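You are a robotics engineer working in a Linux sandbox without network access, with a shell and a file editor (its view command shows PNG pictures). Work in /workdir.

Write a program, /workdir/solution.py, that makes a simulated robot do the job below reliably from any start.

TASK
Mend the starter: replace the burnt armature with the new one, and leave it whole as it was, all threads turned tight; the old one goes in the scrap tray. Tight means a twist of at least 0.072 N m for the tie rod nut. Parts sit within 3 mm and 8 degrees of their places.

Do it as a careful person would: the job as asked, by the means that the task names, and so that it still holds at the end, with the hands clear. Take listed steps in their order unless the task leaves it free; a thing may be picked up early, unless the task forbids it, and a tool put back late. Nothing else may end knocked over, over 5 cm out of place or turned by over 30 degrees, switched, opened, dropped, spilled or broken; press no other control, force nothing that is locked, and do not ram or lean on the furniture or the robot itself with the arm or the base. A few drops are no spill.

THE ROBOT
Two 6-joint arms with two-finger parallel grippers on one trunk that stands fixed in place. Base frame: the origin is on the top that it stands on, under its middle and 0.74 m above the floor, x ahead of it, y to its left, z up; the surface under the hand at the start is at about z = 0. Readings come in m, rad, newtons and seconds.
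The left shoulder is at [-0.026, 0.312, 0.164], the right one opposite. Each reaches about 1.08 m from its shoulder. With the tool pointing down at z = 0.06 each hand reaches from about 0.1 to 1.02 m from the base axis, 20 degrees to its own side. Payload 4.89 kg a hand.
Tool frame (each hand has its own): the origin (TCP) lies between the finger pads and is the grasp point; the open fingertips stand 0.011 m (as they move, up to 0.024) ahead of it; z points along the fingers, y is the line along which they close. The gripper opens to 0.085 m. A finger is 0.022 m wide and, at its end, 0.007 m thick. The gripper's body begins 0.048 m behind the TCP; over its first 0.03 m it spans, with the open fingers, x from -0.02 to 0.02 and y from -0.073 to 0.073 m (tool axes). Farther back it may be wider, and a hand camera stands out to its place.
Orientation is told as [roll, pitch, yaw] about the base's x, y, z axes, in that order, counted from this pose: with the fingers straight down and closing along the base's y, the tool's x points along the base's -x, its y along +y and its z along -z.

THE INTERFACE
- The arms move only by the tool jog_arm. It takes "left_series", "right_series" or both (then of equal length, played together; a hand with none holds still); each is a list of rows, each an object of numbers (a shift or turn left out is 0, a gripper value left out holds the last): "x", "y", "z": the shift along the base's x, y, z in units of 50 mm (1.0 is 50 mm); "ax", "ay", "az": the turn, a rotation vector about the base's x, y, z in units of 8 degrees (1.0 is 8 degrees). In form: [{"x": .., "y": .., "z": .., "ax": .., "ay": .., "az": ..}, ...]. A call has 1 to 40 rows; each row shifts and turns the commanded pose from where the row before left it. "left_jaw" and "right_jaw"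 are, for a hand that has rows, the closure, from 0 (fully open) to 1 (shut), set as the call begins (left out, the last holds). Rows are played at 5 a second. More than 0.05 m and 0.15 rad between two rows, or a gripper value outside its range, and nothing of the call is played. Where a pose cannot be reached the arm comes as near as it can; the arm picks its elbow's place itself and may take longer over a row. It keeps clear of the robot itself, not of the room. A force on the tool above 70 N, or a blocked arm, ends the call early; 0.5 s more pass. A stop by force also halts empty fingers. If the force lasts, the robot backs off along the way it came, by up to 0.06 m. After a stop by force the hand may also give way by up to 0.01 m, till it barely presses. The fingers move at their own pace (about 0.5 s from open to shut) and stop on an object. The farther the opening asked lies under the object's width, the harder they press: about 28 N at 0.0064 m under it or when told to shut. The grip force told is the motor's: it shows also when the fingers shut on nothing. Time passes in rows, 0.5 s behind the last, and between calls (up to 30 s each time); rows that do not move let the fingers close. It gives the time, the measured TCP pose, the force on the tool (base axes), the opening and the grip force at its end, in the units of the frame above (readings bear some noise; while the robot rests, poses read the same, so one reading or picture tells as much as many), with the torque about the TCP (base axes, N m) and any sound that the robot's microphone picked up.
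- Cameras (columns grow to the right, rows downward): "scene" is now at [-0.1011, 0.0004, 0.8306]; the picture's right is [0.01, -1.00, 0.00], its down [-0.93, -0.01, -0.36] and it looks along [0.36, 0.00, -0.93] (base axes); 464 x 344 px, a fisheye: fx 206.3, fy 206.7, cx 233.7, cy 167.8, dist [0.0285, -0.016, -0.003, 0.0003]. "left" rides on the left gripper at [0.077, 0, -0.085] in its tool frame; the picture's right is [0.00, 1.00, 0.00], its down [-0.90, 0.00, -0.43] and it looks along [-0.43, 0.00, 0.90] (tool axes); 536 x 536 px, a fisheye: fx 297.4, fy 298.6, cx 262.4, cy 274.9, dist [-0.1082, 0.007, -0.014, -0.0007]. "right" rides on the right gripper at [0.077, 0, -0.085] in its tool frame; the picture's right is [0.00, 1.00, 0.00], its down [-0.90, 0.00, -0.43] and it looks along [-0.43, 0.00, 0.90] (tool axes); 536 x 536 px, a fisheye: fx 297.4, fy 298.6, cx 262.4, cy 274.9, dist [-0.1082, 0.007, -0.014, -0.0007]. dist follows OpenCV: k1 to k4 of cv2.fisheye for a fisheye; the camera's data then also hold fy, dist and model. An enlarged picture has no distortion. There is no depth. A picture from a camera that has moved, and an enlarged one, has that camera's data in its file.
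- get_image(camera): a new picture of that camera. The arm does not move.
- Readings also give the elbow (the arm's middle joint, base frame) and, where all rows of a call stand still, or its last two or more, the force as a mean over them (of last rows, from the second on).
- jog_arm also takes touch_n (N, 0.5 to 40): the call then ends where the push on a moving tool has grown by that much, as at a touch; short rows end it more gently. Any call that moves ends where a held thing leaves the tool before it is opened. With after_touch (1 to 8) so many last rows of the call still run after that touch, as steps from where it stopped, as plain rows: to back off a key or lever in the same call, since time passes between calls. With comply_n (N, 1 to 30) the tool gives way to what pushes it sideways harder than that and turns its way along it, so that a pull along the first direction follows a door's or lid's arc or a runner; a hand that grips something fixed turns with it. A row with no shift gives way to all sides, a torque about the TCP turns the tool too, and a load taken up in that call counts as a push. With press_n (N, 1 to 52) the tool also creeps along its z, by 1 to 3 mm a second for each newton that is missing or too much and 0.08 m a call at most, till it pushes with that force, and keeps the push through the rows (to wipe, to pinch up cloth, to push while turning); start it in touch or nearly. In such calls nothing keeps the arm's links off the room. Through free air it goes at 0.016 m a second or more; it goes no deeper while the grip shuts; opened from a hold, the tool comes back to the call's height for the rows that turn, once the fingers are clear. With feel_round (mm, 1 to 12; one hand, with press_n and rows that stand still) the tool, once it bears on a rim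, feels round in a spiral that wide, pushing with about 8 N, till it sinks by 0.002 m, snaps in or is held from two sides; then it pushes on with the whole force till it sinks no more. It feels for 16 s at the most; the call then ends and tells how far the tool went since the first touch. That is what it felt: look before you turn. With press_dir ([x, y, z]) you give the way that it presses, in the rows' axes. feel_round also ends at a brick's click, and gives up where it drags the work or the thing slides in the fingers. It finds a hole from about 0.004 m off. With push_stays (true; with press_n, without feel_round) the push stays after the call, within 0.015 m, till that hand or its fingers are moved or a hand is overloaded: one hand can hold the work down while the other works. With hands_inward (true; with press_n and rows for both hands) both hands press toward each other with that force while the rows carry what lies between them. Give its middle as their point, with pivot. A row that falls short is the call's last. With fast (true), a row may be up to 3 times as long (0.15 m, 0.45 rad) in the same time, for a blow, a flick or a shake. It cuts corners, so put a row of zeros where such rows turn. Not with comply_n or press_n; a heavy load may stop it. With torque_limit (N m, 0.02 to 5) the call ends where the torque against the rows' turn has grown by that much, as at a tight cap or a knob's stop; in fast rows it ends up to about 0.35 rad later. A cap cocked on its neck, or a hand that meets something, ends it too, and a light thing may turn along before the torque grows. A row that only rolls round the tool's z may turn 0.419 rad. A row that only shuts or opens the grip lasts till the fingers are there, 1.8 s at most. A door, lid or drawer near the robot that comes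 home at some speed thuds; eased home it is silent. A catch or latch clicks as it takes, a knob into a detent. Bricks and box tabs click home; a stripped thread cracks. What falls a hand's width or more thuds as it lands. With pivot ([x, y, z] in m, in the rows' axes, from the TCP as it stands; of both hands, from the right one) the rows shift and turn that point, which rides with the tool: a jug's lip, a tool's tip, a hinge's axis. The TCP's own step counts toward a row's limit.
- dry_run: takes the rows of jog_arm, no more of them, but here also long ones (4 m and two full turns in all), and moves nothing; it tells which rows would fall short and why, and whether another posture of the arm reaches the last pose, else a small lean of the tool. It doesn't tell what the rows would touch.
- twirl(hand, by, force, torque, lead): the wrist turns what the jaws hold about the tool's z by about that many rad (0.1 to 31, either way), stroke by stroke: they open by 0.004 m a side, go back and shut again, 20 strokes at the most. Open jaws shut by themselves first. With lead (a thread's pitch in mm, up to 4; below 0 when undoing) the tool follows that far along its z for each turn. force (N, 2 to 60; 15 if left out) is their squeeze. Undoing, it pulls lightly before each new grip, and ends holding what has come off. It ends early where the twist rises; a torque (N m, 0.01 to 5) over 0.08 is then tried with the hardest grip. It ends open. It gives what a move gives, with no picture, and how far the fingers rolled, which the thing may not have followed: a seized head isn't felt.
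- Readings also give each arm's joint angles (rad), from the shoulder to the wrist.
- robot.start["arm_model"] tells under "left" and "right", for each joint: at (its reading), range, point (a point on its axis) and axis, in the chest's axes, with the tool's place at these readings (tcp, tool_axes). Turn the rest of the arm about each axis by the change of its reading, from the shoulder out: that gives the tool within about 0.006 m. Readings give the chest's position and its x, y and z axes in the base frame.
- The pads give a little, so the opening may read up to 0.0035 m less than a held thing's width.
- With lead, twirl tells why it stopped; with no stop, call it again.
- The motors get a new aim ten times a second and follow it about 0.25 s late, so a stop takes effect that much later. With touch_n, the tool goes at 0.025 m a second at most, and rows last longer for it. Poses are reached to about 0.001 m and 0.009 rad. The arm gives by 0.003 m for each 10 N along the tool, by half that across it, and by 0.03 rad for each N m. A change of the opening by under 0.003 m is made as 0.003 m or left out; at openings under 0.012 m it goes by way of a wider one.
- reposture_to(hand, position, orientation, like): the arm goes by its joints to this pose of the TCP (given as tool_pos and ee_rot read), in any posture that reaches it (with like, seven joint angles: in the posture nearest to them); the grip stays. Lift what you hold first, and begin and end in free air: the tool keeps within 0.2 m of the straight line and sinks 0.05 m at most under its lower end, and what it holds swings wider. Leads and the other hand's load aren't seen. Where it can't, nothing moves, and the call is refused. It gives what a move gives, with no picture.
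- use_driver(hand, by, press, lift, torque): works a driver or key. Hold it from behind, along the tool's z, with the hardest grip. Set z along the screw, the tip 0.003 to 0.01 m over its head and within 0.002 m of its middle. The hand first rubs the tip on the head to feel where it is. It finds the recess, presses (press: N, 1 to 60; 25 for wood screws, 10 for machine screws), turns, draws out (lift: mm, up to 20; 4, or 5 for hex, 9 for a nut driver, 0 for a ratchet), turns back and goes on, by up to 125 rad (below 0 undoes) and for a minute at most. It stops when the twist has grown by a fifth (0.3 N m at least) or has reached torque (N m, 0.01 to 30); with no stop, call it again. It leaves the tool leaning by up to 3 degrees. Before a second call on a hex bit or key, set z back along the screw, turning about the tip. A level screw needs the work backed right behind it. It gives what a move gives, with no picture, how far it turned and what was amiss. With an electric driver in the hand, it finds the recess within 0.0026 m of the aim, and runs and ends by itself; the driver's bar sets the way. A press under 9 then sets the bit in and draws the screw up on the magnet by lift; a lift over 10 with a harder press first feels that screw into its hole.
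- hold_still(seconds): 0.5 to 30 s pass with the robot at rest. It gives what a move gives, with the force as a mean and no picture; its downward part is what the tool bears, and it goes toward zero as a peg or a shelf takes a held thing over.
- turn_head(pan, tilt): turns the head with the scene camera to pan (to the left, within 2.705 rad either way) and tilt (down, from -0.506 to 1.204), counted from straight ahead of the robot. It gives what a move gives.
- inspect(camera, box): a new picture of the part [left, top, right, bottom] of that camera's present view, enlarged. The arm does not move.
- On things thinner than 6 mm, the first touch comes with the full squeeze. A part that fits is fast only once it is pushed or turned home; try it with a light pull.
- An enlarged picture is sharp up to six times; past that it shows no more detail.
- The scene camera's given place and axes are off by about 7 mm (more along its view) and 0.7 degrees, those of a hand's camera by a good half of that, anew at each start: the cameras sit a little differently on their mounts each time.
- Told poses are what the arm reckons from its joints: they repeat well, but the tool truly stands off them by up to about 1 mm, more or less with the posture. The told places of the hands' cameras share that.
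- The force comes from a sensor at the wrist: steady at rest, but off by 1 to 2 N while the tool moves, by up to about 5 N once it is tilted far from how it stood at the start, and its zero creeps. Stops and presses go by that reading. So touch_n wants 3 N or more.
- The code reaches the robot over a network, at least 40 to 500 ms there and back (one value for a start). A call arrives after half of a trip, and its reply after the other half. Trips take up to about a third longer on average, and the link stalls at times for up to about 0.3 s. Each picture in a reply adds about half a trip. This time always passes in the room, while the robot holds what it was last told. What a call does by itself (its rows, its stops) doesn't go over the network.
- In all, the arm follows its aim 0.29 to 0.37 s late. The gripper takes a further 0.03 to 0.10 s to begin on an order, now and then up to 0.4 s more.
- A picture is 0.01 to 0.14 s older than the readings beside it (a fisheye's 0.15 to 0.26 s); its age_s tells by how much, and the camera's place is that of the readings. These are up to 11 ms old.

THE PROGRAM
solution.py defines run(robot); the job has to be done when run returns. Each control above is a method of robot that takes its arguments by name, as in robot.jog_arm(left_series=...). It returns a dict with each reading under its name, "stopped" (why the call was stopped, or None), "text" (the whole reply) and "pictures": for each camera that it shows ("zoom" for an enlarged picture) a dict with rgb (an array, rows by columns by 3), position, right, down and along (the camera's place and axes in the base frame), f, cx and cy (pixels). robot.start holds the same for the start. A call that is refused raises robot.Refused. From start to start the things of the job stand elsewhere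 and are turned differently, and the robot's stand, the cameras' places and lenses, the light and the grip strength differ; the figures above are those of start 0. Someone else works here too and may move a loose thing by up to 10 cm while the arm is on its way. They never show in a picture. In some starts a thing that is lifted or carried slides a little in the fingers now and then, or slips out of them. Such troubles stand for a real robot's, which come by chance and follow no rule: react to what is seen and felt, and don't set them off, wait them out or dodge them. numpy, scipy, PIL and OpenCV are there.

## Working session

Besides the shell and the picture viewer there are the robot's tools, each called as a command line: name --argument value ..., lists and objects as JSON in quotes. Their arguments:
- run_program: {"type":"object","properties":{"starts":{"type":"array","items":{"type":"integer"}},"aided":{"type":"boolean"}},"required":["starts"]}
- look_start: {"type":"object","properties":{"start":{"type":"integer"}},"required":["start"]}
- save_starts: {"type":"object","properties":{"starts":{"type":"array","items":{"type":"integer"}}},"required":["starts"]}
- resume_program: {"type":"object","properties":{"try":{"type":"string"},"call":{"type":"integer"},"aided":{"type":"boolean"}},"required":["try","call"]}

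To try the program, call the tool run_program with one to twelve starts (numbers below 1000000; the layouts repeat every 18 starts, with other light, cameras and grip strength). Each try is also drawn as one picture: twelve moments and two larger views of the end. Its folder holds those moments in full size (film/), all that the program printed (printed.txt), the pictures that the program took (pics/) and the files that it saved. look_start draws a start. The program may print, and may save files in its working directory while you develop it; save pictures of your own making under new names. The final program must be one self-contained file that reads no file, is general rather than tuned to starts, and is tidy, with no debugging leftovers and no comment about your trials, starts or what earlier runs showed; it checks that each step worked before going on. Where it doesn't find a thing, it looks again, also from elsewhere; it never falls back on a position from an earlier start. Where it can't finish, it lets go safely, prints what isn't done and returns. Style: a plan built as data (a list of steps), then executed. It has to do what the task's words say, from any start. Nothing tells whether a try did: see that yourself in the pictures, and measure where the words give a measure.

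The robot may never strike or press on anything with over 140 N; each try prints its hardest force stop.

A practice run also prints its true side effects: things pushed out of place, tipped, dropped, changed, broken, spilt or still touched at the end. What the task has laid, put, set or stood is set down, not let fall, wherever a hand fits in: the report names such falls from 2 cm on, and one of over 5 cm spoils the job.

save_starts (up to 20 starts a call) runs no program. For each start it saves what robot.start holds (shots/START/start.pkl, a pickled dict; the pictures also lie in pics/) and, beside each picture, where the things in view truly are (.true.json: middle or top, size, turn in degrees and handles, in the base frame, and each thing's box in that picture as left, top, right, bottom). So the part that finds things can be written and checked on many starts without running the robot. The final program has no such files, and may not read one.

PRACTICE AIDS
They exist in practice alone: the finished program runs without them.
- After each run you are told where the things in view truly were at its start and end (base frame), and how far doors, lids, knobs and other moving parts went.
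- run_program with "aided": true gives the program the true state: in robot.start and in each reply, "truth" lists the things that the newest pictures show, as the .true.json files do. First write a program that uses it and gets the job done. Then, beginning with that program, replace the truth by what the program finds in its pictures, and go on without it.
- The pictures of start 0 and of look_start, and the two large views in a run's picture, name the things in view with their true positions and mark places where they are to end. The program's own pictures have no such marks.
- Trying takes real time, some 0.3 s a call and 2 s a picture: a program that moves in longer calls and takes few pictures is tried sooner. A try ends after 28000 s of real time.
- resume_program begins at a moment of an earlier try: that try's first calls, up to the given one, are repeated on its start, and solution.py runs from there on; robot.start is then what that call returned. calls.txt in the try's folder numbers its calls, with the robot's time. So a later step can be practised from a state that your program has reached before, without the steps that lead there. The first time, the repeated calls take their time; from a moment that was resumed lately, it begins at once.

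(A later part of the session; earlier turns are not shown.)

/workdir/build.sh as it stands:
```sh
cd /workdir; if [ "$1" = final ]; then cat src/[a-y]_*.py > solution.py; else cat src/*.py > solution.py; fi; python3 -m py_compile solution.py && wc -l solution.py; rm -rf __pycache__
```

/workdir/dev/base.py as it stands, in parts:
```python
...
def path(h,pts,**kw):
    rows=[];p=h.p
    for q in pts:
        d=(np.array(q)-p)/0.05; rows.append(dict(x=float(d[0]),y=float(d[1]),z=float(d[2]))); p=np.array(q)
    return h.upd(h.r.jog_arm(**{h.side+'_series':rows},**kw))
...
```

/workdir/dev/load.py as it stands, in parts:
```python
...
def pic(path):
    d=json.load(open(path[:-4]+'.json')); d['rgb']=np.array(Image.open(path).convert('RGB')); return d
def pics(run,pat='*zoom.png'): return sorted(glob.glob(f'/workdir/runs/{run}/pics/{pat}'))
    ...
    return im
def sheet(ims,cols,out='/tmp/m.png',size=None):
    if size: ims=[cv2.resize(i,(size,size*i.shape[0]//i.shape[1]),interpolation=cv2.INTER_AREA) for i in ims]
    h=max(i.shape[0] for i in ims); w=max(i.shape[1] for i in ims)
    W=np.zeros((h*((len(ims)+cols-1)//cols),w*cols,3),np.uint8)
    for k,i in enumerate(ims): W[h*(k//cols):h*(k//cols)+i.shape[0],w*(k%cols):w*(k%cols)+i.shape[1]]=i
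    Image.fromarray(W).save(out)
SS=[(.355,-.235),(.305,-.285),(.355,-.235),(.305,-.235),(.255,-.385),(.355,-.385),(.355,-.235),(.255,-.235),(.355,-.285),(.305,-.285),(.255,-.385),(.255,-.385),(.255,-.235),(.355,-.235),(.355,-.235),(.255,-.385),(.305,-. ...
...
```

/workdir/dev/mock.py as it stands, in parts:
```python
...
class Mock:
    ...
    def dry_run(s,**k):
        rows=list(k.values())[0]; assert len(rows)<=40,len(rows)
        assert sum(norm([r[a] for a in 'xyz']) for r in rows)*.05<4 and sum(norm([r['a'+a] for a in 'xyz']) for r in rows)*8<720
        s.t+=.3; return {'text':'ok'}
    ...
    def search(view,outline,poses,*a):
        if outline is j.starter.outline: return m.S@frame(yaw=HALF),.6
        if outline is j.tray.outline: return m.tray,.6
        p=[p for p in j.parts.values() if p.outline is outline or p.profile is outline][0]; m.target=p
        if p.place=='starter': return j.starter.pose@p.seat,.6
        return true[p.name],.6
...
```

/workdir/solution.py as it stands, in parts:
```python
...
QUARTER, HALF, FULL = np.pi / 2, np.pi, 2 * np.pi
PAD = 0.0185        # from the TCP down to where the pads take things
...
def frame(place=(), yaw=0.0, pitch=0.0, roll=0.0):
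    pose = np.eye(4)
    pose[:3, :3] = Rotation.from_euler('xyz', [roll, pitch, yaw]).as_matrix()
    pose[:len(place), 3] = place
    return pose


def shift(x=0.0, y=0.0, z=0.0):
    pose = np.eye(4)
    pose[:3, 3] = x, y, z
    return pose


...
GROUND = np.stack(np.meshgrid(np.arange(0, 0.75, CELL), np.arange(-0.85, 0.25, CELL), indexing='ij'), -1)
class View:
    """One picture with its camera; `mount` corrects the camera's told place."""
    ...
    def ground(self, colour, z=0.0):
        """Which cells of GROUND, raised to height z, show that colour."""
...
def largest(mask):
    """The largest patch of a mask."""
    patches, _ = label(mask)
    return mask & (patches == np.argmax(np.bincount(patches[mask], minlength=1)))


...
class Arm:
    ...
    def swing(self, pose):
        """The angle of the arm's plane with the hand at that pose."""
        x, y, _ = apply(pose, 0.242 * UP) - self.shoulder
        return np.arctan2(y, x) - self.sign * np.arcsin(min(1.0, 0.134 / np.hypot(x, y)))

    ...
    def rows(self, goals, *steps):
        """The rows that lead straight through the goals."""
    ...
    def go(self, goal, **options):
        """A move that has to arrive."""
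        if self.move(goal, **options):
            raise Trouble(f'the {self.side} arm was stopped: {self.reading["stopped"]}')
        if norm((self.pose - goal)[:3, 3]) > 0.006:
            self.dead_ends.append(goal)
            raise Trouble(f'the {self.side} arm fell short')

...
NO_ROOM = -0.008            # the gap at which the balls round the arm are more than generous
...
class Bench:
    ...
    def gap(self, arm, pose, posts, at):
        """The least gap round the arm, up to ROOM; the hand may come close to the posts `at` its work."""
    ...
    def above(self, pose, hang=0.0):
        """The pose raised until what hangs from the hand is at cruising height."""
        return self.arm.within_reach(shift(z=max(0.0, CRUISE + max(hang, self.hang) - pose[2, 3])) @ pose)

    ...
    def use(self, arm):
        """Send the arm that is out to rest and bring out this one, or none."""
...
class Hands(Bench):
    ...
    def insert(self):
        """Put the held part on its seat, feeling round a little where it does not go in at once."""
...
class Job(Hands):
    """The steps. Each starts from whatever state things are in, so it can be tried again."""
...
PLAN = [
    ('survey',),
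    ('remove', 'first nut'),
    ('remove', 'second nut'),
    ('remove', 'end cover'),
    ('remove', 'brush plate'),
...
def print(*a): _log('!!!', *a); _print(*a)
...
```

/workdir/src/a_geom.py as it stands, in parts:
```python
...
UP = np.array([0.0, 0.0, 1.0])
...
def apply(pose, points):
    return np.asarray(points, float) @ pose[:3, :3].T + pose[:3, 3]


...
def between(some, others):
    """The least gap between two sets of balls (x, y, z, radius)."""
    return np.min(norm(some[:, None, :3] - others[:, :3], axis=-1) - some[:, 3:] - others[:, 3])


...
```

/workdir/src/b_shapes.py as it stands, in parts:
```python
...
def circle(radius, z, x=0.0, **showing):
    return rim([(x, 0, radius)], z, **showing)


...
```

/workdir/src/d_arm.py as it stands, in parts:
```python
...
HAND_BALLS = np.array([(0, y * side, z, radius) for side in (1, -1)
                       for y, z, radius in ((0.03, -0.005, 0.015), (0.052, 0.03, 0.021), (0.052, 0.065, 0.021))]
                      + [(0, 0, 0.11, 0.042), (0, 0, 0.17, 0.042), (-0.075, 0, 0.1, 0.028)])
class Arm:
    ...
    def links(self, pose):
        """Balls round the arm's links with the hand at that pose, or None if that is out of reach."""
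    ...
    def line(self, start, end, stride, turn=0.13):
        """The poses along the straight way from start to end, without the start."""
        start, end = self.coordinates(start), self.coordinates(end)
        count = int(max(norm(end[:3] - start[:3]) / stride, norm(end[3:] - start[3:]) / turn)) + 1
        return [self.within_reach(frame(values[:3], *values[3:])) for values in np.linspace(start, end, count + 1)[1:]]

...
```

run_program --starts '[1,14,17,11,15,16]' --aided true

```text
start 1: the program ran to its end; ended at 1776 s after 677 calls; force stops 0; side effects: none; picture: runs/020_start1/film.png
truly, at the start (base frame, m): new armature middle [0.468, -0.044, 0.054], turned -158.0 degrees; brush plate middle [0.305, -0.285, 0.099], turned -90.0 degrees; end cover middle [0.305, -0.285, 0.118], turned -90.0 degrees; tie rod nut middle [0.305, -0.246, 0.134], turned -90.0 degrees; tie rod nut middle [0.305, -0.324, 0.134], turned -90.0 degrees; scrap top [0.367, -0.467, 0.004], turned -98.0 degrees; starter motor leaflet middle [0.585, -0.309, 0.133], turned -89.0 degrees; thrust collar middle [0.41, 0.065, 0.022], turned -90.0 degrees; armature stand middle [0.39, -0.09, 0.015], turned -90.0 degrees; black gear middle [0.327, 0.085, 0.019], turned -90.0 degrees; thrust collar middle [0.41, 0.127, 0.022], turned -90.0 degrees; starter case middle [0.305, -0.285, 0.071], turned -90.0 degrees; shaft nut middle [0.23, 0.095, 0.018], turned -90.0 degrees; bronze bush middle [0.405, 0.188, 0.02], turned -90.0 degrees; small splined gear middle [0.32, 0.18, 0.019], turned -90.0 degrees; scrap tray middle [0.367, -0.467, 0.02], turned -98.0 degrees
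truly, at the end (base frame, m): new armature middle [0.304, -0.286, 0.067], turned 157.0 degrees; brush plate middle [0.304, -0.285, 0.099], turned 179.0 degrees; end cover middle [0.304, -0.285, 0.118], turned -91.0 degrees; tie rod nut middle [0.305, -0.246, 0.134], turned -161.0 degrees; tie rod nut middle [0.304, -0.324, 0.134], turned -91.0 degrees; burnt armature middle [0.369, -0.455, 0.024], turned -7.0 degrees; scrap top [0.366, -0.469, 0.004], turned -98.0 degrees; small splined gear middle [0.32, 0.18, 0.019], turned -90.0 degrees; thrust collar middle [0.41, 0.127, 0.022], turned -90.0 degrees; bronze bush middle [0.405, 0.188, 0.02], turned -90.0 degrees; black gear middle [0.327, 0.085, 0.019], turned -90.0 degrees; gearbox mainshaft middle [0.316, 0.297, 0.104], turned -94.0 degrees; thrust collar middle [0.41, 0.065, 0.022], turned -90.0 degrees; seal sleeve middle [0.23, 0.175, 0.017], turned -90.0 degrees; shaft nut middle [0.23, 0.095, 0.018], turned -90.0 degrees; mainshaft leaflet middle [0.609, 0.3, 0.133], turned -90.0 degrees
The starter is mended and the burnt armature is in the scrap tray.

start 14: the program ran to its end; ended at 1802 s after 1131 calls; force stops 0; side effects: none; picture: runs/020_start14/film.png
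truly, at the start (base frame, m): new armature middle [0.257, -0.211, 0.054], turned 112.0 degrees; brush plate middle [0.355, -0.235, 0.099], turned -90.0 degrees; end cover middle [0.355, -0.235, 0.118], turned -90.0 degrees; tie rod nut middle [0.355, -0.196, 0.134], turned -90.0 degrees; tie rod nut middle [0.355, -0.274, 0.134], turned -90.0 degrees; scrap top [0.399, -0.404, 0.004], turned -80.0 degrees; scrap tray middle [0.399, -0.404, 0.02], turned -80.0 degrees; starter case middle [0.355, -0.235, 0.071], turned -90.0 degrees; starter motor leaflet middle [0.616, -0.217, 0.133], turned -91.0 degrees; armature stand middle [0.44, -0.04, 0.015], turned -90.0 degrees; thrust collar middle [0.46, 0.115, 0.022], turned -90.0 degrees; black gear middle [0.377, 0.135, 0.019], turned -90.0 degrees; thrust collar middle [0.46, 0.177, 0.022], turned -90.0 degrees
truly, at the end (base frame, m): new armature middle [0.355, -0.234, 0.067], turned 67.0 degrees; brush plate middle [0.355, -0.234, 0.099], turned -91.0 degrees; end cover middle [0.355, -0.234, 0.118], turned -91.0 degrees; tie rod nut middle [0.355, -0.196, 0.134], turned 95.0 degrees; tie rod nut middle [0.355, -0.274, 0.134], turned -101.0 degrees; burnt armature middle [0.403, -0.394, 0.024], turned -19.0 degrees; scrap top [0.399, -0.404, 0.004], turned -80.0 degrees; black gear middle [0.377, 0.135, 0.019], turned -90.0 degrees; shaft nut middle [0.28, 0.145, 0.018], turned -90.0 degrees; small splined gear middle [0.37, 0.23, 0.019], turned -90.0 degrees; thrust collar middle [0.46, 0.177, 0.022], turned -90.0 degrees; thrust collar middle [0.46, 0.115, 0.022], turned -90.0 degrees; seal sleeve middle [0.28, 0.225, 0.017], turned -90.0 degrees; bronze bush middle [0.455, 0.238, 0.02], turned -90.0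 degrees; gearbox mainshaft middle [0.365, 0.35, 0.104], turned -90.0 degrees; armature stand middle [0.44, -0.04, 0.015], turned -90.0 degrees
remove: the left arm finds no bare spot for the brush plate
The starter is mended and the burnt armature is in the scrap tray.

start 17: the program ran to its end; ended at 3695 s after 5540 calls; force stops 0; side effects: sm brushes is still touched; picture: runs/020_start17/film.png
truly, at the start (base frame, m): new armature middle [0.381, -0.259, 0.054], turned 172.0 degrees; brush plate middle [0.255, -0.235, 0.099], turned -90.0 degrees; end cover middle [0.255, -0.235, 0.118], turned -90.0 degrees; tie rod nut middle [0.255, -0.196, 0.134], turned -90.0 degrees; tie rod nut middle [0.255, -0.274, 0.134], turned -90.0 degrees; scrap top [0.352, -0.401, 0.004], turned -88.0 degrees; scrap tray middle [0.352, -0.401, 0.02], turned -88.0 degrees; starter case middle [0.255, -0.235, 0.071], turned -90.0 degrees; starter motor leaflet middle [0.56, -0.245, 0.133], turned -87.0 degrees; thrust collar middle [0.36, 0.115, 0.022], turned -90.0 degrees; armature stand middle [0.34, -0.04, 0.015], turned -90.0 degrees; thrust collar middle [0.36, 0.177, 0.022], turned -90.0 degrees; mainshaft leaflet middle [0.559, 0.35, 0.133], turned -90.0 degrees; black gear middle [0.277, 0.135, 0.019], turned -90.0 degrees; bronze bush middle [0.355, 0.238, 0.02], turned -90.0 degrees
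truly, at the end (base frame, m): new armature middle [0.255, -0.235, 0.067], turned 126.0 degrees; brush plate middle [0.35, 0.15, 0.381], turned -103.0 degrees; end cover middle [0.155, -0.13, 0.014], turned -66.0 degrees; tie rod nut middle [0.228, -0.13, 0.006], turned -180.0 degrees; tie rod nut middle [0.275, -0.131, 0.006], turned -145.0 degrees; burnt armature middle [0.352, -0.389, 0.024], turned 3.0 degrees; scrap top [0.352, -0.402, 0.004], turned -88.0 degrees; thrust collar middle [0.36, 0.177, 0.022], turned -90.0 degrees; thrust collar middle [0.36, 0.115, 0.022], turned -90.0 degrees; black gear middle [0.277, 0.135, 0.019], turned -90.0 degrees; bronze bush middle [0.355, 0.238, 0.02], turned -90.0 degrees; small splined gear middle [0.27, 0.23, 0.019], turned -90.0 degrees; shaft nut middle [0.18, 0.145, 0.018], turned -90.0 degrees; gearbox mainshaft middle [0.265, 0.35, 0.104], turned -90.0 degrees; seal sleeve middle [0.18, 0.225, 0.017], turned -90.0 degrees; mainshaft leaflet middle [0.559, 0.35, 0.133], turned -90.0 degrees
fit: the left arm finds no bare spot for the brush plate
fit: the left arm finds no bare spot for the brush plate
fit: the left arm finds no bare spot for the brush plate
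fit: the left arm finds no bare spot for the brush plate
fit: the left arm finds no bare spot for the brush plate
fit: the left arm finds no bare spot for the brush plate
fit: the left arm finds no bare spot for the brush plate
fit: the left arm finds no bare spot for the brush plate
Not done: fit brush plate; fit end cover; run_down first nut; run_down second nut; tighten first nut; tighten second nut; swap; withdraw

start 11: the program ran to its end; ended at 1025 s after 340 calls; force stops 0; side effects: none; picture: runs/020_start11/film.png
truly, at the start (base frame, m): new armature middle [0.173, -0.151, 0.054], turned -172.0 degrees; brush plate middle [0.255, -0.385, 0.099], turned -90.0 degrees; end cover middle [0.255, -0.385, 0.118], turned -90.0 degrees; tie rod nut middle [0.255, -0.346, 0.134], turned -90.0 degrees; tie rod nut middle [0.255, -0.424, 0.134], turned -90.0 degrees; scrap top [0.294, -0.564, 0.004], turned -75.0 degrees; scrap tray middle [0.294, -0.564, 0.02], turned -75.0 degrees; starter case middle [0.255, -0.385, 0.071], turned -90.0 degrees; thrust collar middle [0.36, -0.035, 0.022], turned -90.0 degrees; starter motor leaflet middle [0.544, -0.383, 0.133], turned -86.0 degrees; thrust collar middle [0.36, 0.027, 0.022], turned -90.0 degrees; black gear middle [0.277, -0.015, 0.019], turned -90.0 degrees; bronze bush middle [0.355, 0.088, 0.02], turned -90.0 degrees; small splined gear middle [0.27, 0.08, 0.019], turned -90.0 degrees; armature stand middle [0.34, -0.19, 0.015], turned -90.0 degrees; mainshaft leaflet middle [0.559, 0.2, 0.133], turned -90.0 degrees
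truly, at the end (base frame, m): new armature middle [0.173, -0.151, 0.054], turned -172.0 degrees; brush plate middle [0.255, -0.385, 0.099], turned -90.0 degrees; end cover middle [0.073, -0.214, 0.014], turned -77.0 degrees; tie rod nut middle [0.276, -0.262, 0.006], turned -122.0 degrees; tie rod nut middle [0.336, -0.309, 0.006], turned 150.0 degrees; burnt armature middle [0.255, -0.385, 0.067], turned -90.0 degrees; scrap top [0.294, -0.564, 0.004], turned -75.0 degrees; gearbox mainshaft middle [0.265, 0.2, 0.104], turned -90.0 degrees; mainshaft leaflet middle [0.559, 0.2, 0.133], turned -90.0 degrees; bronze bush middle [0.355, 0.088, 0.02], turned -90.0 degrees; small splined gear middle [0.27, 0.08, 0.019], turned -90.0 degrees; thrust collar middle [0.36, 0.027, 0.022], turned -90.0 degrees; double sliding gear middle [0.27, 0.32, 0.029], turned -90.0 degrees; thrust collar middle [0.36, -0.035, 0.022], turned -90.0 degrees; black gear middle [0.277, -0.015, 0.019], turned -90.0 degrees; seal sleeve middle [0.18, 0.075, 0.017], turned -90.0 degrees
remove: the left arm finds no bare spot for the brush plate
remove: the right arm has no room to take the brush plate
remove: the left arm finds no bare spot for the brush plate
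remove: the right arm has no room to take the brush plate
remove: the left arm finds no bare spot for the brush plate
remove: the right arm has no room to take the brush plate
remove: the left arm finds no bare spot for the brush plate
remove: the right arm has no room to take the brush plate
Not done: remove brush plate; upset brush plate; scrap burnt armature; fit new armature; fit brush plate; fit end cover; run_down first nut; run_down second nut; tighten first nut; tighten second nut; swap; withdraw

start 15: the program ran to its end; ended at 1721 s after 729 calls; force stops 0; side effects: none; picture: runs/020_start15/film.png
truly, at the start (base frame, m): new armature middle [0.395, -0.418, 0.054], turned 117.0 degrees; brush plate middle [0.255, -0.385, 0.099], turned -90.0 degrees; end cover middle [0.255, -0.385, 0.118], turned -90.0 degrees; tie rod nut middle [0.255, -0.346, 0.134], turned -90.0 degrees; tie rod nut middle [0.255, -0.424, 0.134], turned -90.0 degrees; scrap top [0.305, -0.555, 0.004], turned -84.0 degrees; thrust collar middle [0.36, -0.035, 0.022], turned -90.0 degrees; starter motor leaflet middle [0.547, -0.397, 0.133], turned -92.0 degrees; starter case middle [0.255, -0.385, 0.071], turned -90.0 degrees; thrust collar middle [0.36, 0.027, 0.022], turned -90.0 degrees; black gear middle [0.277, -0.015, 0.019], turned -90.0 degrees; scrap tray middle [0.305, -0.555, 0.02], turned -84.0 degrees; armature stand middle [0.34, -0.19, 0.015], turned -90.0 degrees; bronze bush middle [0.355, 0.088, 0.02], turned -90.0 degrees; small splined gear middle [0.27, 0.08, 0.019], turned -90.0 degrees; shaft nut middle [0.18, -0.005, 0.018], turned -90.0 degrees
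truly, at the end (base frame, m): new armature middle [0.255, -0.385, 0.067], turned 71.0 degrees; brush plate middle [0.255, -0.385, 0.099], turned -90.0 degrees; end cover middle [0.254, -0.384, 0.118], turned -91.0 degrees; tie rod nut middle [0.255, -0.345, 0.134], turned -170.0 degrees; tie rod nut middle [0.254, -0.423, 0.134], turned -91.0 degrees; burnt armature middle [0.311, -0.543, 0.023], turned 180.0 degrees; scrap top [0.305, -0.556, 0.004], turned -84.0 degrees; gearbox mainshaft middle [0.265, 0.2, 0.104], turned -90.0 degrees; mainshaft leaflet middle [0.559, 0.2, 0.133], turned -90.0 degrees; bronze bush middle [0.355, 0.088, 0.02], turned -90.0 degrees; small splined gear middle [0.27, 0.08, 0.019], turned -90.0 degrees; thrust collar middle [0.36, 0.027, 0.022], turned -90.0 degrees; double sliding gear middle [0.27, 0.32, 0.029], turned -90.0 degrees; thrust collar middle [0.36, -0.035, 0.022], turned -90.0 degrees; black gear middle [0.277, -0.015, 0.019], turned -90.0 degrees; seal sleeve middle [0.18, 0.075, 0.017], turned -90.0 degrees
The starter is mended and the burnt armature is in the scrap tray.

start 16: the program ran to its end; ended at 1244 s after 529 calls; force stops 7, the hardest at 70 N; side effects: none; picture: runs/020_start16/film.png
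truly, at the start (base frame, m): new armature middle [0.307, -0.309, 0.054], turned -8.0 degrees; brush plate middle [0.305, -0.435, 0.099], turned -90.0 degrees; end cover middle [0.305, -0.435, 0.118], turned -90.0 degrees; tie rod nut middle [0.305, -0.396, 0.134], turned -90.0 degrees; scrap top [0.318, -0.61, 0.004], turned -98.0 degrees; thrust collar middle [0.41, -0.023, 0.022], turned -90.0 degrees; bronze bush middle [0.405, 0.038, 0.02], turned -90.0 degrees; thrust collar middle [0.41, -0.085, 0.022], turned -90.0 degrees; mainshaft leaflet middle [0.609, 0.15, 0.133], turned -90.0 degrees; black gear middle [0.327, -0.065, 0.019], turned -90.0 degrees; small splined gear middle [0.32, 0.03, 0.019], turned -90.0 degrees; gearbox mainshaft middle [0.315, 0.15, 0.104], turned -90.0 degrees; scrap tray middle [0.318, -0.61, 0.02], turned -98.0 degrees; seal sleeve middle [0.23, 0.025, 0.017], turned -90.0 degrees; shaft nut middle [0.23, -0.055, 0.018], turned -90.0 degrees; armature stand middle [0.39, -0.24, 0.015], turned -90.0 degrees
truly, at the end (base frame, m): new armature middle [0.305, -0.434, 0.067], turned -54.0 degrees; brush plate middle [0.192, -0.683, 0.006], turned -90.0 degrees; end cover middle [0.132, -0.178, 0.014], turned 41.0 degrees; tie rod nut middle [0.263, -0.167, 0.006], turned -93.0 degrees; burnt armature middle [0.323, -0.597, 0.024], turned -23.0 degrees; scrap top [0.316, -0.611, 0.004], turned -98.0 degrees; gearbox mainshaft middle [0.315, 0.15, 0.104], turned -90.0 degrees; double sliding gear middle [0.32, 0.27, 0.029], turned -90.0 degrees; bronze bush middle [0.405, 0.038, 0.02], turned -90.0 degrees; small splined gear middle [0.32, 0.03, 0.019], turned -90.0 degrees; mainshaft leaflet middle [0.609, 0.15, 0.133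], turned -90.0 degrees; thrust collar middle [0.41, -0.023, 0.022], turned -90.0 degrees; seal sleeve middle [0.23, 0.025, 0.017], turned -90.0 degrees; black gear middle [0.327, -0.065, 0.019], turned -90.0 degrees; large golden gear middle [0.327, 0.365, 0.019], turned -90.0 degrees; thrust collar middle [0.41, -0.085, 0.022], turned -90.0 degrees
remove: the right arm finds no bare spot for the brush plate
remove: the left arm finds no bare spot for the brush plate
remove: the brush plate met something on its way down
fit: the fingers met something on their way to the brush plate
fit: the right arm was stopped: stopped in row 4 (right hand): the force on the tool passed its limit at 70 N (the readings are from after the stop); the commanded pose is now the measured one
fit: the right arm fell short
fit: the right arm was stopped: stopped in row 3 (right hand): the force on the tool passed its limit at 70 N (the readings are from after the stop); the commanded pose is now the measured one
fit: the right arm was stopped: stopped in row 3 (right hand): the force on the tool passed its limit at 70 N (the readings are from after the stop); the commanded pose is now the measured one
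fit: the right arm was stopped: stopped in row 4 (right hand): the force on the tool passed its limit at 70 N (the readings are from after the stop); the commanded pose is now the measured one
fit: the right arm was stopped: stopped in row 3 (right hand): the force on the tool passed its limit at 70 N (the readings are from after the stop); the commanded pose is now the measured one
fit: the right arm was stopped: stopped in row 3 (right hand): the force on the tool passed its limit at 70 N (the readings are from after the stop); the commanded pose is now the measured one
Not done: fit brush plate; fit end cover; run_down first nut; run_down second nut; tighten first nut; tighten second nut; swap; withdraw
```

```bash
cd /workdir; for s in 1 15 14; do python3 dev/brief.py 020_start$s "upset.*plate|fit.*plate"; done; grep -h "PROBE other" runs/020*/log.txt; grep -v "search\|hold_still\|DRY" runs/020_start16/log.txt | awk '/left arm finds no bare/{f=1} f' | grep -v "inspect\|line_up" | sed -n '2,24p' | cut -c1-175;  grep -v "search\|hold_still\|DRY" runs/020_start16/log.txt | awk '/STEP fit ..brush/{f=1} f' | grep -v "inspect\|line_up" | sed -n '1,26p' | cut -c1-175; grep -c DRY runs/020*/log.txt
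```

```text
020_start1 
upset [brush plate] e223(72 -167 0 y14 l0) e228(72 -167 0 y15 l0) G(l60 w0.0) T(77 -192 y-165 l1 z0) PROBE trouble the jaws T(75 -187 y-165 l0 z0) 
fit [brush plate] e333(74 -187 3 y15 l0) e341(74 -187 3 y15 l0) e346(74 -186 0 y16 l0) G(l0 w56.8) T(304 -285 y179 l0 z93) REL(z118 l0)
020_start15 
upset [brush plate] e260(84 -165 0 y16 l0) PROBE trouble the left 
fit [brush plate] e358(84 -165 3 y16 l0) e366(84 -165 3 y16 l0) e371(84 -165 0 y16 l0) G(l0 w55.7) T(255 -384 y-90 l0 z118) REL(z118 l0)
020_start14 
upset [brush plate] e709(348 15 0 y131 l0) e714(349 15 0 y131 l0) G(l60 w0.0) T(363 0 y-48 l0 z0) PROBE trouble the jaws T(360 5 y-48 l0 z0) 
fit [brush plate] e815(361 5 3 y132 l0) e823(360 5 3 y132 l0) e828(360 5 0 y132 l0) G(l0 w55.6) T(355 -234 y-91 l0 z93) REL(z118 l0)
PROBE other [303.8 -285.2 0.0 y89.4 l0.0]
PROBE other [355.6 -234.6 0.0 y89.3 l0.0]
PROBE other [253.9 -383.0 0.0 y89.6 l0.0]
#236 t740 jaws<recover jog_arm series=3,ft_jaw=0.0 [303.0 -353.8 190.1 y89.8 l0.5] F[0.2, -0.5, 0.1] Mz0.0 w0.0851 g0.1
#237 t741 recover jog_arm series=1 [303.0 -353.7 190.1 y89.8 l0.5] F[0.0, -0.7, 0.3] Mz0.0 w0.0851 g0.2
#238 t742 use jog_arm series=3 [303.1 -354.1 277.1 y89.8 l0.5] F[0.1, -0.6, -0.8] Mz-0.02 w0.0851 g0.1
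#239 t746 use jog_arm series=14 [349.6 150.0 400.6 y0.2 l0.1] F[0.0, 0.1, -0.4] Mz-0.01 w0.0851 g0.1
#240 t748 use jog_arm series=8 [329.9 -329.4 650.9 y0.2 l0.5] F[-0.3, -0.5, -0.3] Mz-0.02 w0.0821 g0.1
#243 t755 travel<look<bare_site jog_arm series=14 [248.9 -626.2 185.8 y44.7 l0.3] F[0.1, -0.6, -0.3] Mz0.01 w0.0821 g0.0
#247 t762 travel<look<examine jog_arm series=19 [304.5 -513.7 185.8 y-89.9 l0.2] F[-0.7, -0.6, -0.3] Mz0.02 w0.0821 g0.1
   refine starter [304.5 -434.1 0.0 y89.8 l0.0]  
#251 t765 travel<sight<take jog_arm series=2,ht_jaw=0.106 [303.5 -434.4 181.2 y-90.4 l0.3] F[-0.3, -0.8, -0.2] Mz-0.02 w0.0759 g0.0
#252 t766 travel<sight<take jog_arm series=1 [305.3 -433.5 153.1 y-90.4 l0.1] F[-0.4, -0.7, -0.4] Mz0.01 w0.0759 g0.0
#255 t771 straddle<take<set_aside jog_arm series=12,ouch_n=5 [304.6 -434.3 117.9 y-90.4 l0.1] F[-0.3, -0.4, -0.2] Mz0.0 w0.0759 g0.0
#256 t772 jaws<grasp<take<set_aside jog_arm series=3,ht_jaw=0.406 [304.6 -434.3 118.1 y-90.4 l0.2] F[-0.4, -0.4, 0.1] Mz0.01 w0.0557 g23.4
#257 t776 grasp<take<set_aside jog_arm series=16,ouch_n=6.0 [304.8 -434.2 181.8 y-90.4 l0.2] F[0.0, -0.9, -1.4] Mz-0.01 w0.0557 g23.1
   TRUE brush plate [0.305, -0.435] y-90.0 l0 z0.157
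#258 t780 travel<descend<put_down jog_arm series=13 [191.3 -682.2 181.2 y-0.2 l0.4] F[0.0, 1.7, -0.6] Mz0.02 w0.0557 g23.7
   TRUE brush plate [0.192, -0.682] y0.0 l1 z0.156
   refine held brush plate [190.6 -681.6 164.2 y-0.9 l1.1] slip [-0.6 0.2 1.1 y-0.8 l0.9] 
   TRUE brush plate [0.193, -0.682] y0.0 l0 z0.157
#262 t784 descend<put_down<set_aside jog_arm series=35,ouch_n=5.0 [192.3 -682.1 178.7 y-0.2 l0.2] F[-0.3, -0.6, -0.4] Mz-0.02 w0.0557 g23.7 STOP stopped in row 3 (right hand):
   TRUE brush plate [0.193, -0.682] y0.0 l0 z0.153
!!! remove: the brush plate met something on its way down
#264 t786 recover jog_arm series=1 [192.4 -681.9 182.0 y-0.2 l0.1] F[-0.6, -1.0, -0.6] Mz0.0 w0.0557 g23.5 TEXT stops so far: 1, the hardest at 70 N
#267 t794 travel<look<bare_site jog_arm series=7 [249.4 -626.2 187.3 y44.8 l0.3] F[-0.4, -1.1, -1.1] Mz0.0 w0.0557 g23.2 TEXT stops so far: 1, the hardest at 70 N
=== STEP fit ['brush plate']
#379 t1002 travel<look<hunt jog_arm series=19 [247.6 -625.9 270.6 y45.2 l0.4] F[-0.5, 0.0, -0.8] Mz0.0 w0.0361 g0.1 TEXT hardest press of base, trunk or arm so far: 48 N | sto
#383 t1012 travel<look<examine jog_arm series=3 [249.4 -626.6 186.4 y44.4 l0.4] F[-0.3, -0.4, -0.3] Mz0.01 w0.0361 g0.2 TEXT hardest press of base, trunk or arm so far: 48 N |
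   refine brush plate [191.2 -682.9 3.0 y89.4 l0.0]  
#387 t1020 travel<look<examine jog_arm series=19 [304.1 -514.4 185.6 y-90.5 l0.1] F[-0.6, -1.1, -0.5] Mz-0.01 w0.0361 g0.1 TEXT hardest press of base, trunk or arm so far: 48 
   refine starter [304.3 -434.1 0.0 y89.7 l0.0]  
#391 t1026 travel<look<examine jog_arm series=19 [249.0 -626.3 186.0 y44.5 l0.4] F[-0.8, -0.6, -0.6] Mz0.0 w0.0361 g0.1 TEXT hardest press of base, trunk or arm so far: 48 N |
   refine brush plate [191.1 -682.8 3.0 y89.4 l0.0]  
#395 t1033 travel<sight<take jog_arm series=19,ht_jaw=0.106 [190.5 -683.5 180.2 y-90.9 l0.4] F[-0.2, -0.2, -0.6] Mz-0.02 w0.0759 g0.0 TEXT hardest press of base, trunk or arm 
#396 t1034 travel<sight<take jog_arm series=3 [191.3 -682.2 63.0 y-90.5 l0.3] F[-0.4, -0.8, -0.4] Mz0.02 w0.0759 g0.1 TEXT hardest press of base, trunk or arm so far: 48 N | s
   refine brush plate [190.7 -682.6 0.0 y89.5 l0.0]  
#404 t1042 straddle<take<fit jog_arm series=12,ouch_n=5 [191.0 -683.3 48.3 y-90.3 l0.5] F[-1.3, -0.6, 1.1] Mz-0.02 w0.0763 g0.4 STOP stopped in row 6 (right hand): the force o
!!! fit: the fingers met something on their way to the brush plate
#406 t1046 jaws<recover jog_arm series=3,ht_jaw=0.0 [190.5 -682.8 48.2 y-90.3 l0.3] F[-0.1, -0.5, -0.6] Mz-0.02 w0.0851 g0.0 TEXT hardest press of base, trunk or arm so far: 4
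#407 t1049 recover jog_arm series=14 [190.7 -682.0 181.2 y-90.3 l0.3] F[-0.4, -0.6, -0.9] Mz-0.01 w0.0851 g0.1 TEXT hardest press of base, trunk or arm so far: 48 N | stops so
#409 t1054 travel<look<examine jog_arm series=19 [272.1 -602.5 186.4 y44.4 l9.9] F[-1.2, -1.5, 0.1] Mz-0.01 w0.0851 g0.0 TEXT hardest press of base, trunk or arm so far: 48 N 
   refine brush plate [191.4 -682.3 0.0 y90.7 l0.0]  
#413 t1061 travel<look<examine jog_arm series=19 [304.5 -515.4 187.1 y-90.1 l0.2] F[-0.7, -0.6, -0.1] Mz0.01 w0.0851 g0.0 TEXT hardest press of base, trunk or arm so far: 48 N
   refine starter [304.6 -434.1 0.0 y89.8 l0.0]  
#417 t1068 travel<look<examine jog_arm series=19 [247.5 -625.5 185.2 y45.7 l0.0] F[-0.4, 0.2, -0.4] Mz0.0 w0.0851 g0.1 TEXT hardest press of base, trunk or arm so far: 48 N | 
   refine brush plate [190.9 -682.4 0.0 y89.2 l0.0]  
#421 t1072 travel<sight<take jog_arm series=7,ht_jaw=0.106 [192.2 -681.0 180.1 y-0.4 l0.1] F[4.3, 8.1, 0.5] Mz0.39 w0.0752 g0.1 TEXT hardest press of base, trunk or arm so far
#422 t1073 travel<sight<take jog_arm series=4 [190.0 -681.1 130.0 y-0.7 l0.9] F[-0.5, 4.0, 1.7] Mz0.05 w0.0759 g0.1 STOP stopped in row 4 (right hand): the force on the tool p
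!!! fit: the right arm was stopped: stopped in row 4 (right hand): the force on the tool passed its limit at 70 N (the readings are from after the stop); the commanded pose is
#424 t1076 jaws<recover jog_arm series=3,ht_jaw=0.0 [189.9 -677.3 127.1 y-0.5 l0.6] F[-0.7, 13.2, -3.8] Mz0.12 w0.0827 g0.1 TEXT hardest press of base, trunk or arm so far: 48
#425 t1078 recover jog_arm series=6 [190.2 -676.9 178.8 y-0.5 l0.3] F[0.2, 12.0, -9.1] Mz0.19 w0.0825 g0.0 TEXT hardest press of base, trunk or arm so far: 48 N | stops so far
runs/020_start1/log.txt:0
runs/020_start11/log.txt:25
runs/020_start14/log.txt:449
runs/020_start15/log.txt:21
runs/020_start16/log.txt:1
runs/020_start17/log.txt:5093
```

View /workdir/runs/020_start16/film.png

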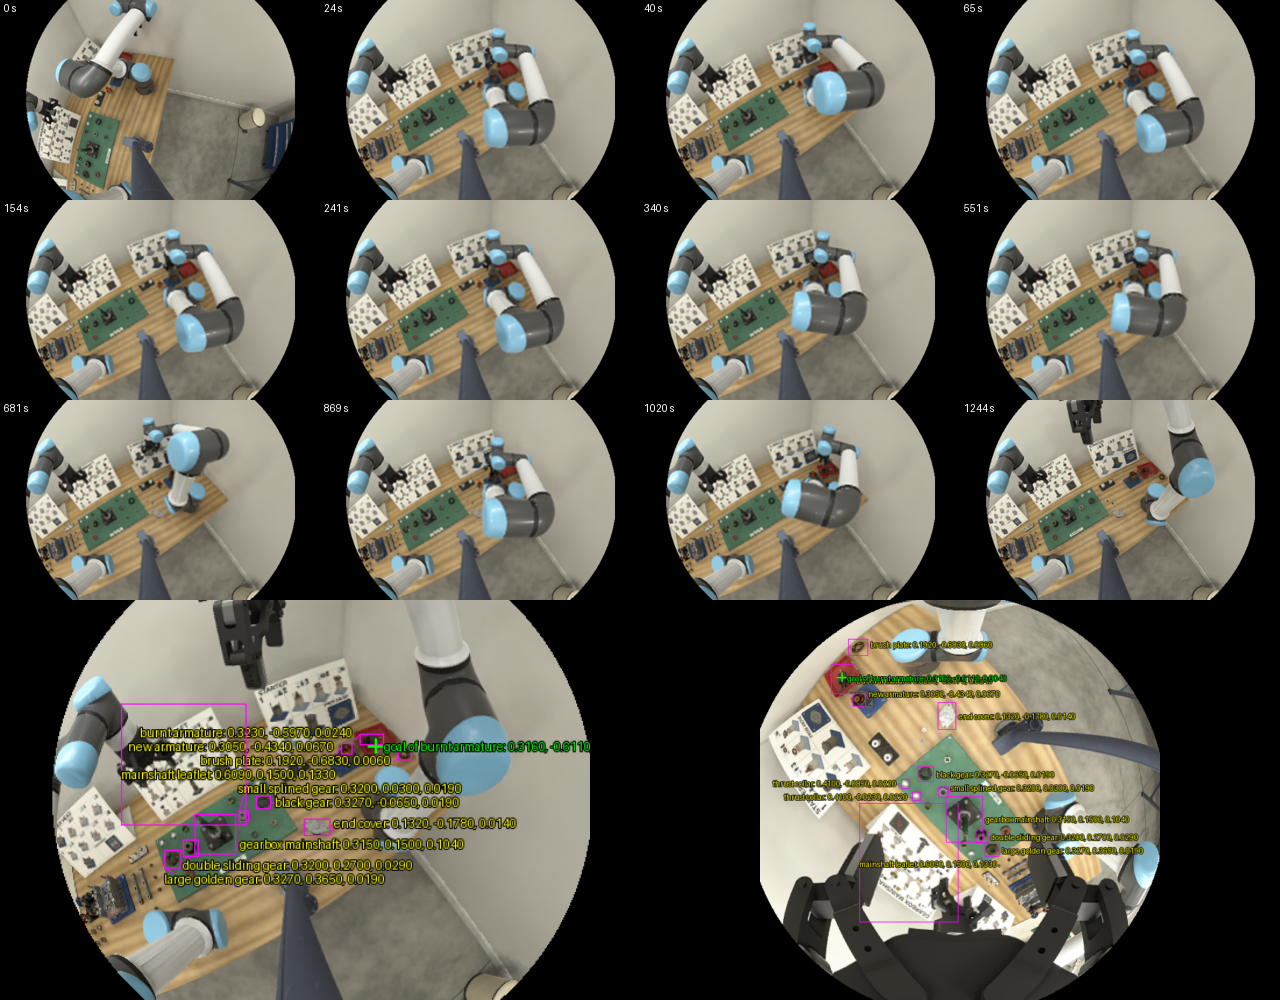

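```bash
cd /workdir; cat > dev/probe_dry.py <<'E'


def _dry(self):
    rng = np.random.default_rng(1); out = []; self.leaflets = np.zeros((0, 2)); posts = np.array([[9, 9, 0.01, 0.01]])
    for arm, count in zip(self.arms, (900, 300)):
        self.arm and self.use(None)
        arm.mount = np.zeros(6); self.use(arm)
        arm.go(frame((0.3, -0.12, 0.25), arm.swing(shift(0.3, -0.12, 0.25))))
        n = 0
        while n < count:
            pose = frame((rng.uniform(0.05, 0.4), rng.uniform(-0.33, 0.08), rng.choice([0.012, 0.045, 0.16])), rng.uniform(-HALF, HALF), np.radians(rng.choice([0, 30, -30, 45, -45, 50, -50, 55, -55, 60]))) @ shift(z=PAD)
            if self.gap(arm, pose, posts, pose[:3, 3]) < NO_ROOM: continue
            n += 1; rows = arm.rows([self.above(pose), pose], 0.04, 0.13)[:40]
            out.append((arm.side, pose, len(rows), self.robot._r.dry_run(**{f'{arm.side}_series': rows})['text']))
    _pk.dump(out, open('dry.pkl', 'wb'))
Job.dry = _dry
Job.calibrate = lambda self: None
PLAN[1:] = [('dry',)]
E
bash build.sh; cat dev/probe_dry.py >> solution.py
cat > /tmp/t.py <<'E'
import sys; sys.path.insert(0,'/workdir/dev')
from load import *
out=[]
for run in sorted(os.listdir('/workdir/runs')):
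    if run[:3] in('016','017','018','019','020'):
        k=int(run.split('start')[1])%18; v=View(pic(pics(run)[0])); w=largest(v.ground('wood')); y=GROUND[w][:,1]
        out.append((k,round(1e3*(y.min()-SS[k][1])),round(1e3*(np.median([GROUND[i,r,1].min() for i,r in enumerate(w) if r.any() and GROUND[i,r,1].min()<y.min()+.05])-SS[k][1]))))
print(sorted(out))
E
python3 /tmp/t.py
```

```text
1514 solution.py
[(0, -307, -303), (0, -287, -283), (1, -305, -301), (1, -305, -301), (2, -299, -295), (2, -299, -295), (3, -291, -287), (3, -291, -287), (4, -317, -313), (4, -313, -309), (5, -309, -305), (5, -309, -305), (6, -299, -295), (7, -311, -307), (7, -311, -307), (8, -313, -309), (8, -289, -285), (9, -289, -285), (10, -293, -293), (10, -293, -293), (11, -309, -309), (11, -309, -309), (12, -315, -311), (13, -287, -283), (13, -287, -283), (14, -299, -295), (14, -299, -295), (15, -285, -281), (15, -285, -281), (16, -315, -311), (16, -311, -311), (16, -287, -283), (17, -299, -295), (17, -299, -295)]
```

run_program --starts '[17]' --aided true

```text
start 17: the program ran to its end; ended at 209 s after 1213 calls; force stops 0; side effects: none; picture: runs/021_start17/film.png
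truly, at the start (base frame, m): new armature middle [0.381, -0.259, 0.054], turned 172.0 degrees; brush plate middle [0.255, -0.235, 0.099], turned -90.0 degrees; end cover middle [0.255, -0.235, 0.118], turned -90.0 degrees; tie rod nut middle [0.255, -0.196, 0.134], turned -90.0 degrees; tie rod nut middle [0.255, -0.274, 0.134], turned -90.0 degrees; scrap top [0.352, -0.401, 0.004], turned -88.0 degrees; scrap tray middle [0.352, -0.401, 0.02], turned -88.0 degrees; starter case middle [0.255, -0.235, 0.071], turned -90.0 degrees; starter motor leaflet middle [0.56, -0.245, 0.133], turned -87.0 degrees; thrust collar middle [0.36, 0.115, 0.022], turned -90.0 degrees; armature stand middle [0.34, -0.04, 0.015], turned -90.0 degrees; thrust collar middle [0.36, 0.177, 0.022], turned -90.0 degrees; mainshaft leaflet middle [0.559, 0.35, 0.133], turned -90.0 degrees; black gear middle [0.277, 0.135, 0.019], turned -90.0 degrees; bronze bush middle [0.355, 0.238, 0.02], turned -90.0 degrees
truly, at the end (base frame, m): new armature middle [0.381, -0.259, 0.054], turned 172.0 degrees; brush plate middle [0.255, -0.235, 0.099], turned -90.0 degrees; end cover middle [0.255, -0.235, 0.118], turned -90.0 degrees; tie rod nut middle [0.255, -0.196, 0.134], turned -90.0 degrees; tie rod nut middle [0.255, -0.274, 0.134], turned -90.0 degrees; scrap top [0.352, -0.401, 0.004], turned -88.0 degrees; starter case middle [0.255, -0.235, 0.071], turned -90.0 degrees; armature stand middle [0.34, -0.04, 0.015], turned -90.0 degrees; starter motor leaflet middle [0.56, -0.245, 0.133], turned -87.0 degrees; thrust collar middle [0.36, 0.115, 0.022], turned -90.0 degrees; black gear middle [0.277, 0.135, 0.019], turned -90.0 degrees; scrap tray middle [0.352, -0.401, 0.02], turned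 -88.0 degrees; shaft nut middle [0.18, 0.145, 0.018], turned -90.0 degrees; thrust collar middle [0.36, 0.177, 0.022], turned -90.0 degrees; bronze bush middle [0.355, 0.238, 0.02], turned -90.0 degrees; small splined gear middle [0.27, 0.23, 0.019], turned -90.0 degrees
The starter is mended and the burnt armature is in the scrap tray.
```

```bash
cd /workdir; cat > /tmp/t.py <<'E'
import sys; sys.path.insert(0,'/workdir/dev')
from state import *
from collections import Counter
D=pickle.load(open('/workdir/runs/021_start17/dry.pkl','rb')); j=Job(mock.Mock(17))
R=[]
for side,pose,n,text in D:
    a=j.arms[side=='right']; L=a.links(pose); hand=np.c_[apply(pose,HAND_BALLS[:,:3]),HAND_BALLS[:,3]]
    m=re.search(r'short: row ([\d, ]+) \(row \d+: ([^;]*);',text); last=bool(m) and int(m[1].split(',')[-1])==n
    why=('' if not m else m[2][:40])
    allb=np.vstack([*L[1:],hand])
    R.append(dict(side=side,why=why,last=last,pose=pose,allb=allb,L=L,hand=hand,fore=between(hand,L[3]),w1=between(hand,L[4]),wrist=apply(pose,.242*UP),text=text))
print(Counter((r['side'],r['why'],r['last']) for r in R))
import matplotlib; matplotlib.use('Agg'); import matplotlib.pyplot as plt
f,ax=plt.subplots(2,3,figsize=(15,9))
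for i,side in enumerate(('left','right')):
    for r in R:
        if r['side']!=side: continue
        c='g' if not r['why'] else 'r' if r['last'] and 'body' in r['why'] else 'b' if r['last'] else 'y'
        ax[i,0].plot(r['wrist'][1],r['wrist'][0],'.',c=c)
        pole=np.min(norm(r['allb'][:,:2]-(-.05,0),axis=1)-r['allb'][:,3])
        ax[i,1].plot(pole,r['fore'],'.',c=c); ax[i,2].plot(pole,r['w1'],'.',c=c)
plt.tight_layout(); plt.savefig('/tmp/m.png',dpi=80)
E
python3 /tmp/t.py
```

```text
Counter({('left', '', False): 781, ('right', '', False): 250, ('left', "the arm would meet the robot's body", True): 69, ('left', 'the arm would meet the other arm', True): 29, ('right', "the arm would meet the robot's body", True): 25, ('right', 'the arm would meet the other arm', False): 19, ('left', "the arm would meet the robot's body", False): 12, ('left', 'the arm would meet the other arm', False): 9, ('right', "the arm would meet the robot's body", False): 4, ('right', 'the arm would meet the other arm', True): 2})Traceback (most recent call last):
  File "/tmp/t.py", line 13, in <module>
    import matplotlib; matplotlib.use('Agg'); import matplotlib.pyplot as plt
    ^^^^^^^^^^^^^^^^^
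ModuleNotFoundError: No module named 'matplotlib'
```

```bash
cd /workdir; sed -i '/^import matplotlib/,$d' /tmp/t.py; cat >> /tmp/t.py <<'E'
ims=[]
def plot(pts,xr,yr,t):
    im=np.full((330,420,3),255,np.uint8)
    for v in np.arange(-1,1,.05):
        u=int((v-xr[0])/(xr[1]-xr[0])*420); cv2.line(im,(u,0),(u,330),(0,0,0) if abs(v)<1e-6 else (220,220,220)); u=330-int((v-yr[0])/(yr[1]-yr[0])*330); cv2.line(im,(0,u),(420,u),(0,0,0) if abs(v)<1e-6 else (220,220,220))
    for x,y,c in pts: cv2.circle(im,(int((x-xr[0])/(xr[1]-xr[0])*420),330-int((y-yr[0])/(yr[1]-yr[0])*330)),2,c,-1)
    cv2.putText(im,t,(4,14),0,.5,(0,0,0)); cv2.rectangle(im,(0,0),(419,329),(0,0,0)); ims.append(im)
for side in('left','right'):
    S=[r for r in R if r['side']==side]
    for r in S:
        r['c']=(0,180,0) if not r['why'] else (255,0,0) if r['last'] and 'body' in r['why'] else (0,0,255) if r['last'] else (255,180,0)
        r['pole']=np.min(norm(r['allb'][:,:2]-(-.05,0),axis=1)-r['allb'][:,3]); r['rest']=between(r['allb'],j.arms[side!='right'].resting_links)
    plot([(r['wrist'][1],r['wrist'][0],r['c']) for r in S],(-.6,.35),(-.2,.65),side+' wrist y,x')
    plot([(r['pole'],r['fore'],r['c']) for r in S],(-.1,.25),(-.05,.2),'pole, hand-forearm')
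    plot([(r['pole'],r['rest'],r['c']) for r in S],(-.1,.25),(-.05,.3),'pole, other arm')
sheet(ims,3)
E
python3 /tmp/t.py >/dev/null
```

```text
(no output)
```

View /tmp/m.png

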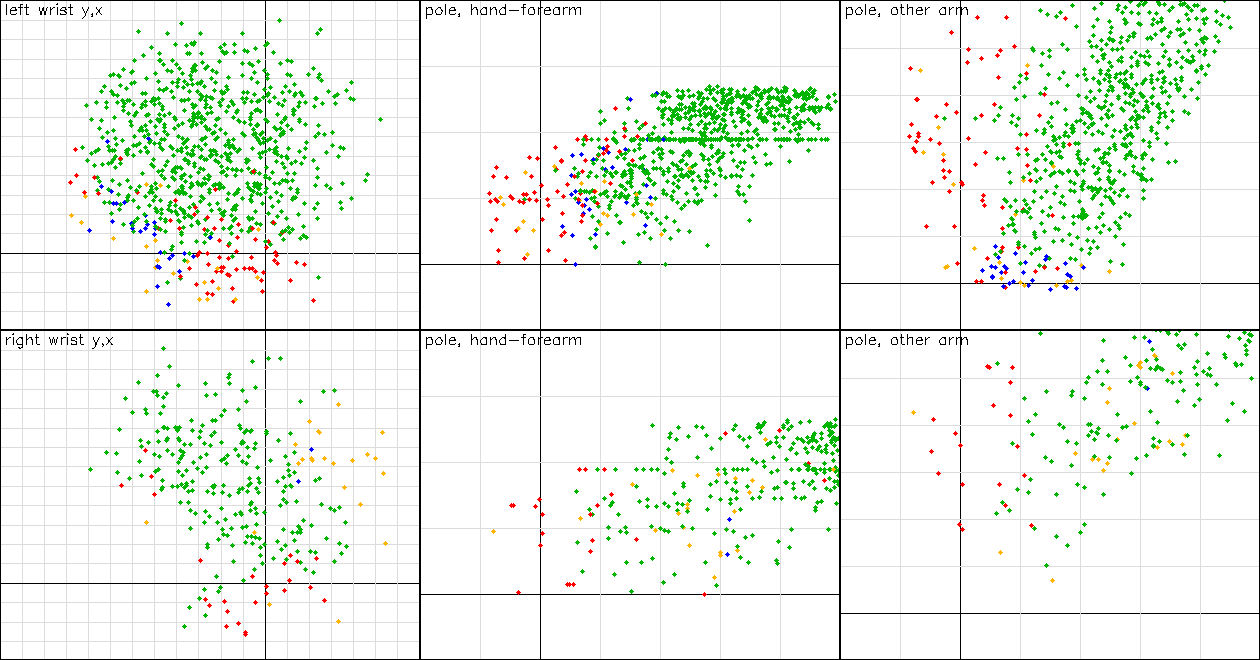

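```bash
cd /workdir; sed -i '/^ims=\[\]/,$d' /tmp/t.py; cat >> /tmp/t.py <<'E'
S=[r for r in R if not r['why'] or (r['last'] and 'body' in r['why'])]; y=np.array([bool(r['why']) for r in S]); B=np.array([r['allb'] for r in S]); res=[]
for px in np.arange(-.16,.03,.01):
    for py in np.arange(-.04,.041,.01):
        d=np.min(norm(B[...,:2]-(px,py),axis=-1)-B[...,3],1)
        res+= [(np.sum((d<t)!=y),round(px,2),round(py,2),round(t,3)) for t in np.arange(0,.2,.005)]
print(sorted(res)[:4],y.sum()); _,px,py,t=min(res); d=np.min(norm(B[...,:2]-(px,0),axis=-1)-B[...,3],1)
print([(round(lo-t,3),int(np.sum(y&(d>lo)&(d<=lo+.01))),int(np.sum((d>lo)&(d<=lo+.01)))) for lo in t+np.arange(-.04,.06,.01)])
S=[r for r in R if r['side']=='left' and (not r['why'] or (r['last'] and 'other' in r['why']))]; y=np.array([bool(r['why']) for r in S])
d=np.array([between(r['allb'],j.arms[1].resting_links) for r in S]); print([(round(lo,3),int(np.sum(y&(d>lo)&(d<=lo+.01))),int(np.sum((d>lo)&(d<=lo+.01)))) for lo in np.arange(-.01,.06,.01)])
E
python3 /tmp/t.py | tail -3 | sed 's/np.float64//g; s/np.int64//g'
```

```text
[((41), (-0.1), (-0.01), (0.075)), ((42), (-0.11), (-0.01), (0.085)), ((42), (-0.1), (0.0), (0.07)), ((42), (-0.09), (-0.01), (0.065))] 94
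[((-0.04), 6, 7), ((-0.03), 5, 6), ((-0.02), 9, 11), ((-0.01), 7, 17), ((0.0), 8, 29), ((0.01), 6, 30), ((0.02), 6, 29), ((0.03), 5, 41), ((0.04), 3, 41), ((0.05), 1, 45)]
[((-0.01), 6, 6), ((0.0), 7, 7), ((0.01), 9, 11), ((0.02), 5, 11), ((0.03), 2, 12), ((0.04), 0, 10), ((0.05), 0, 15)]
```

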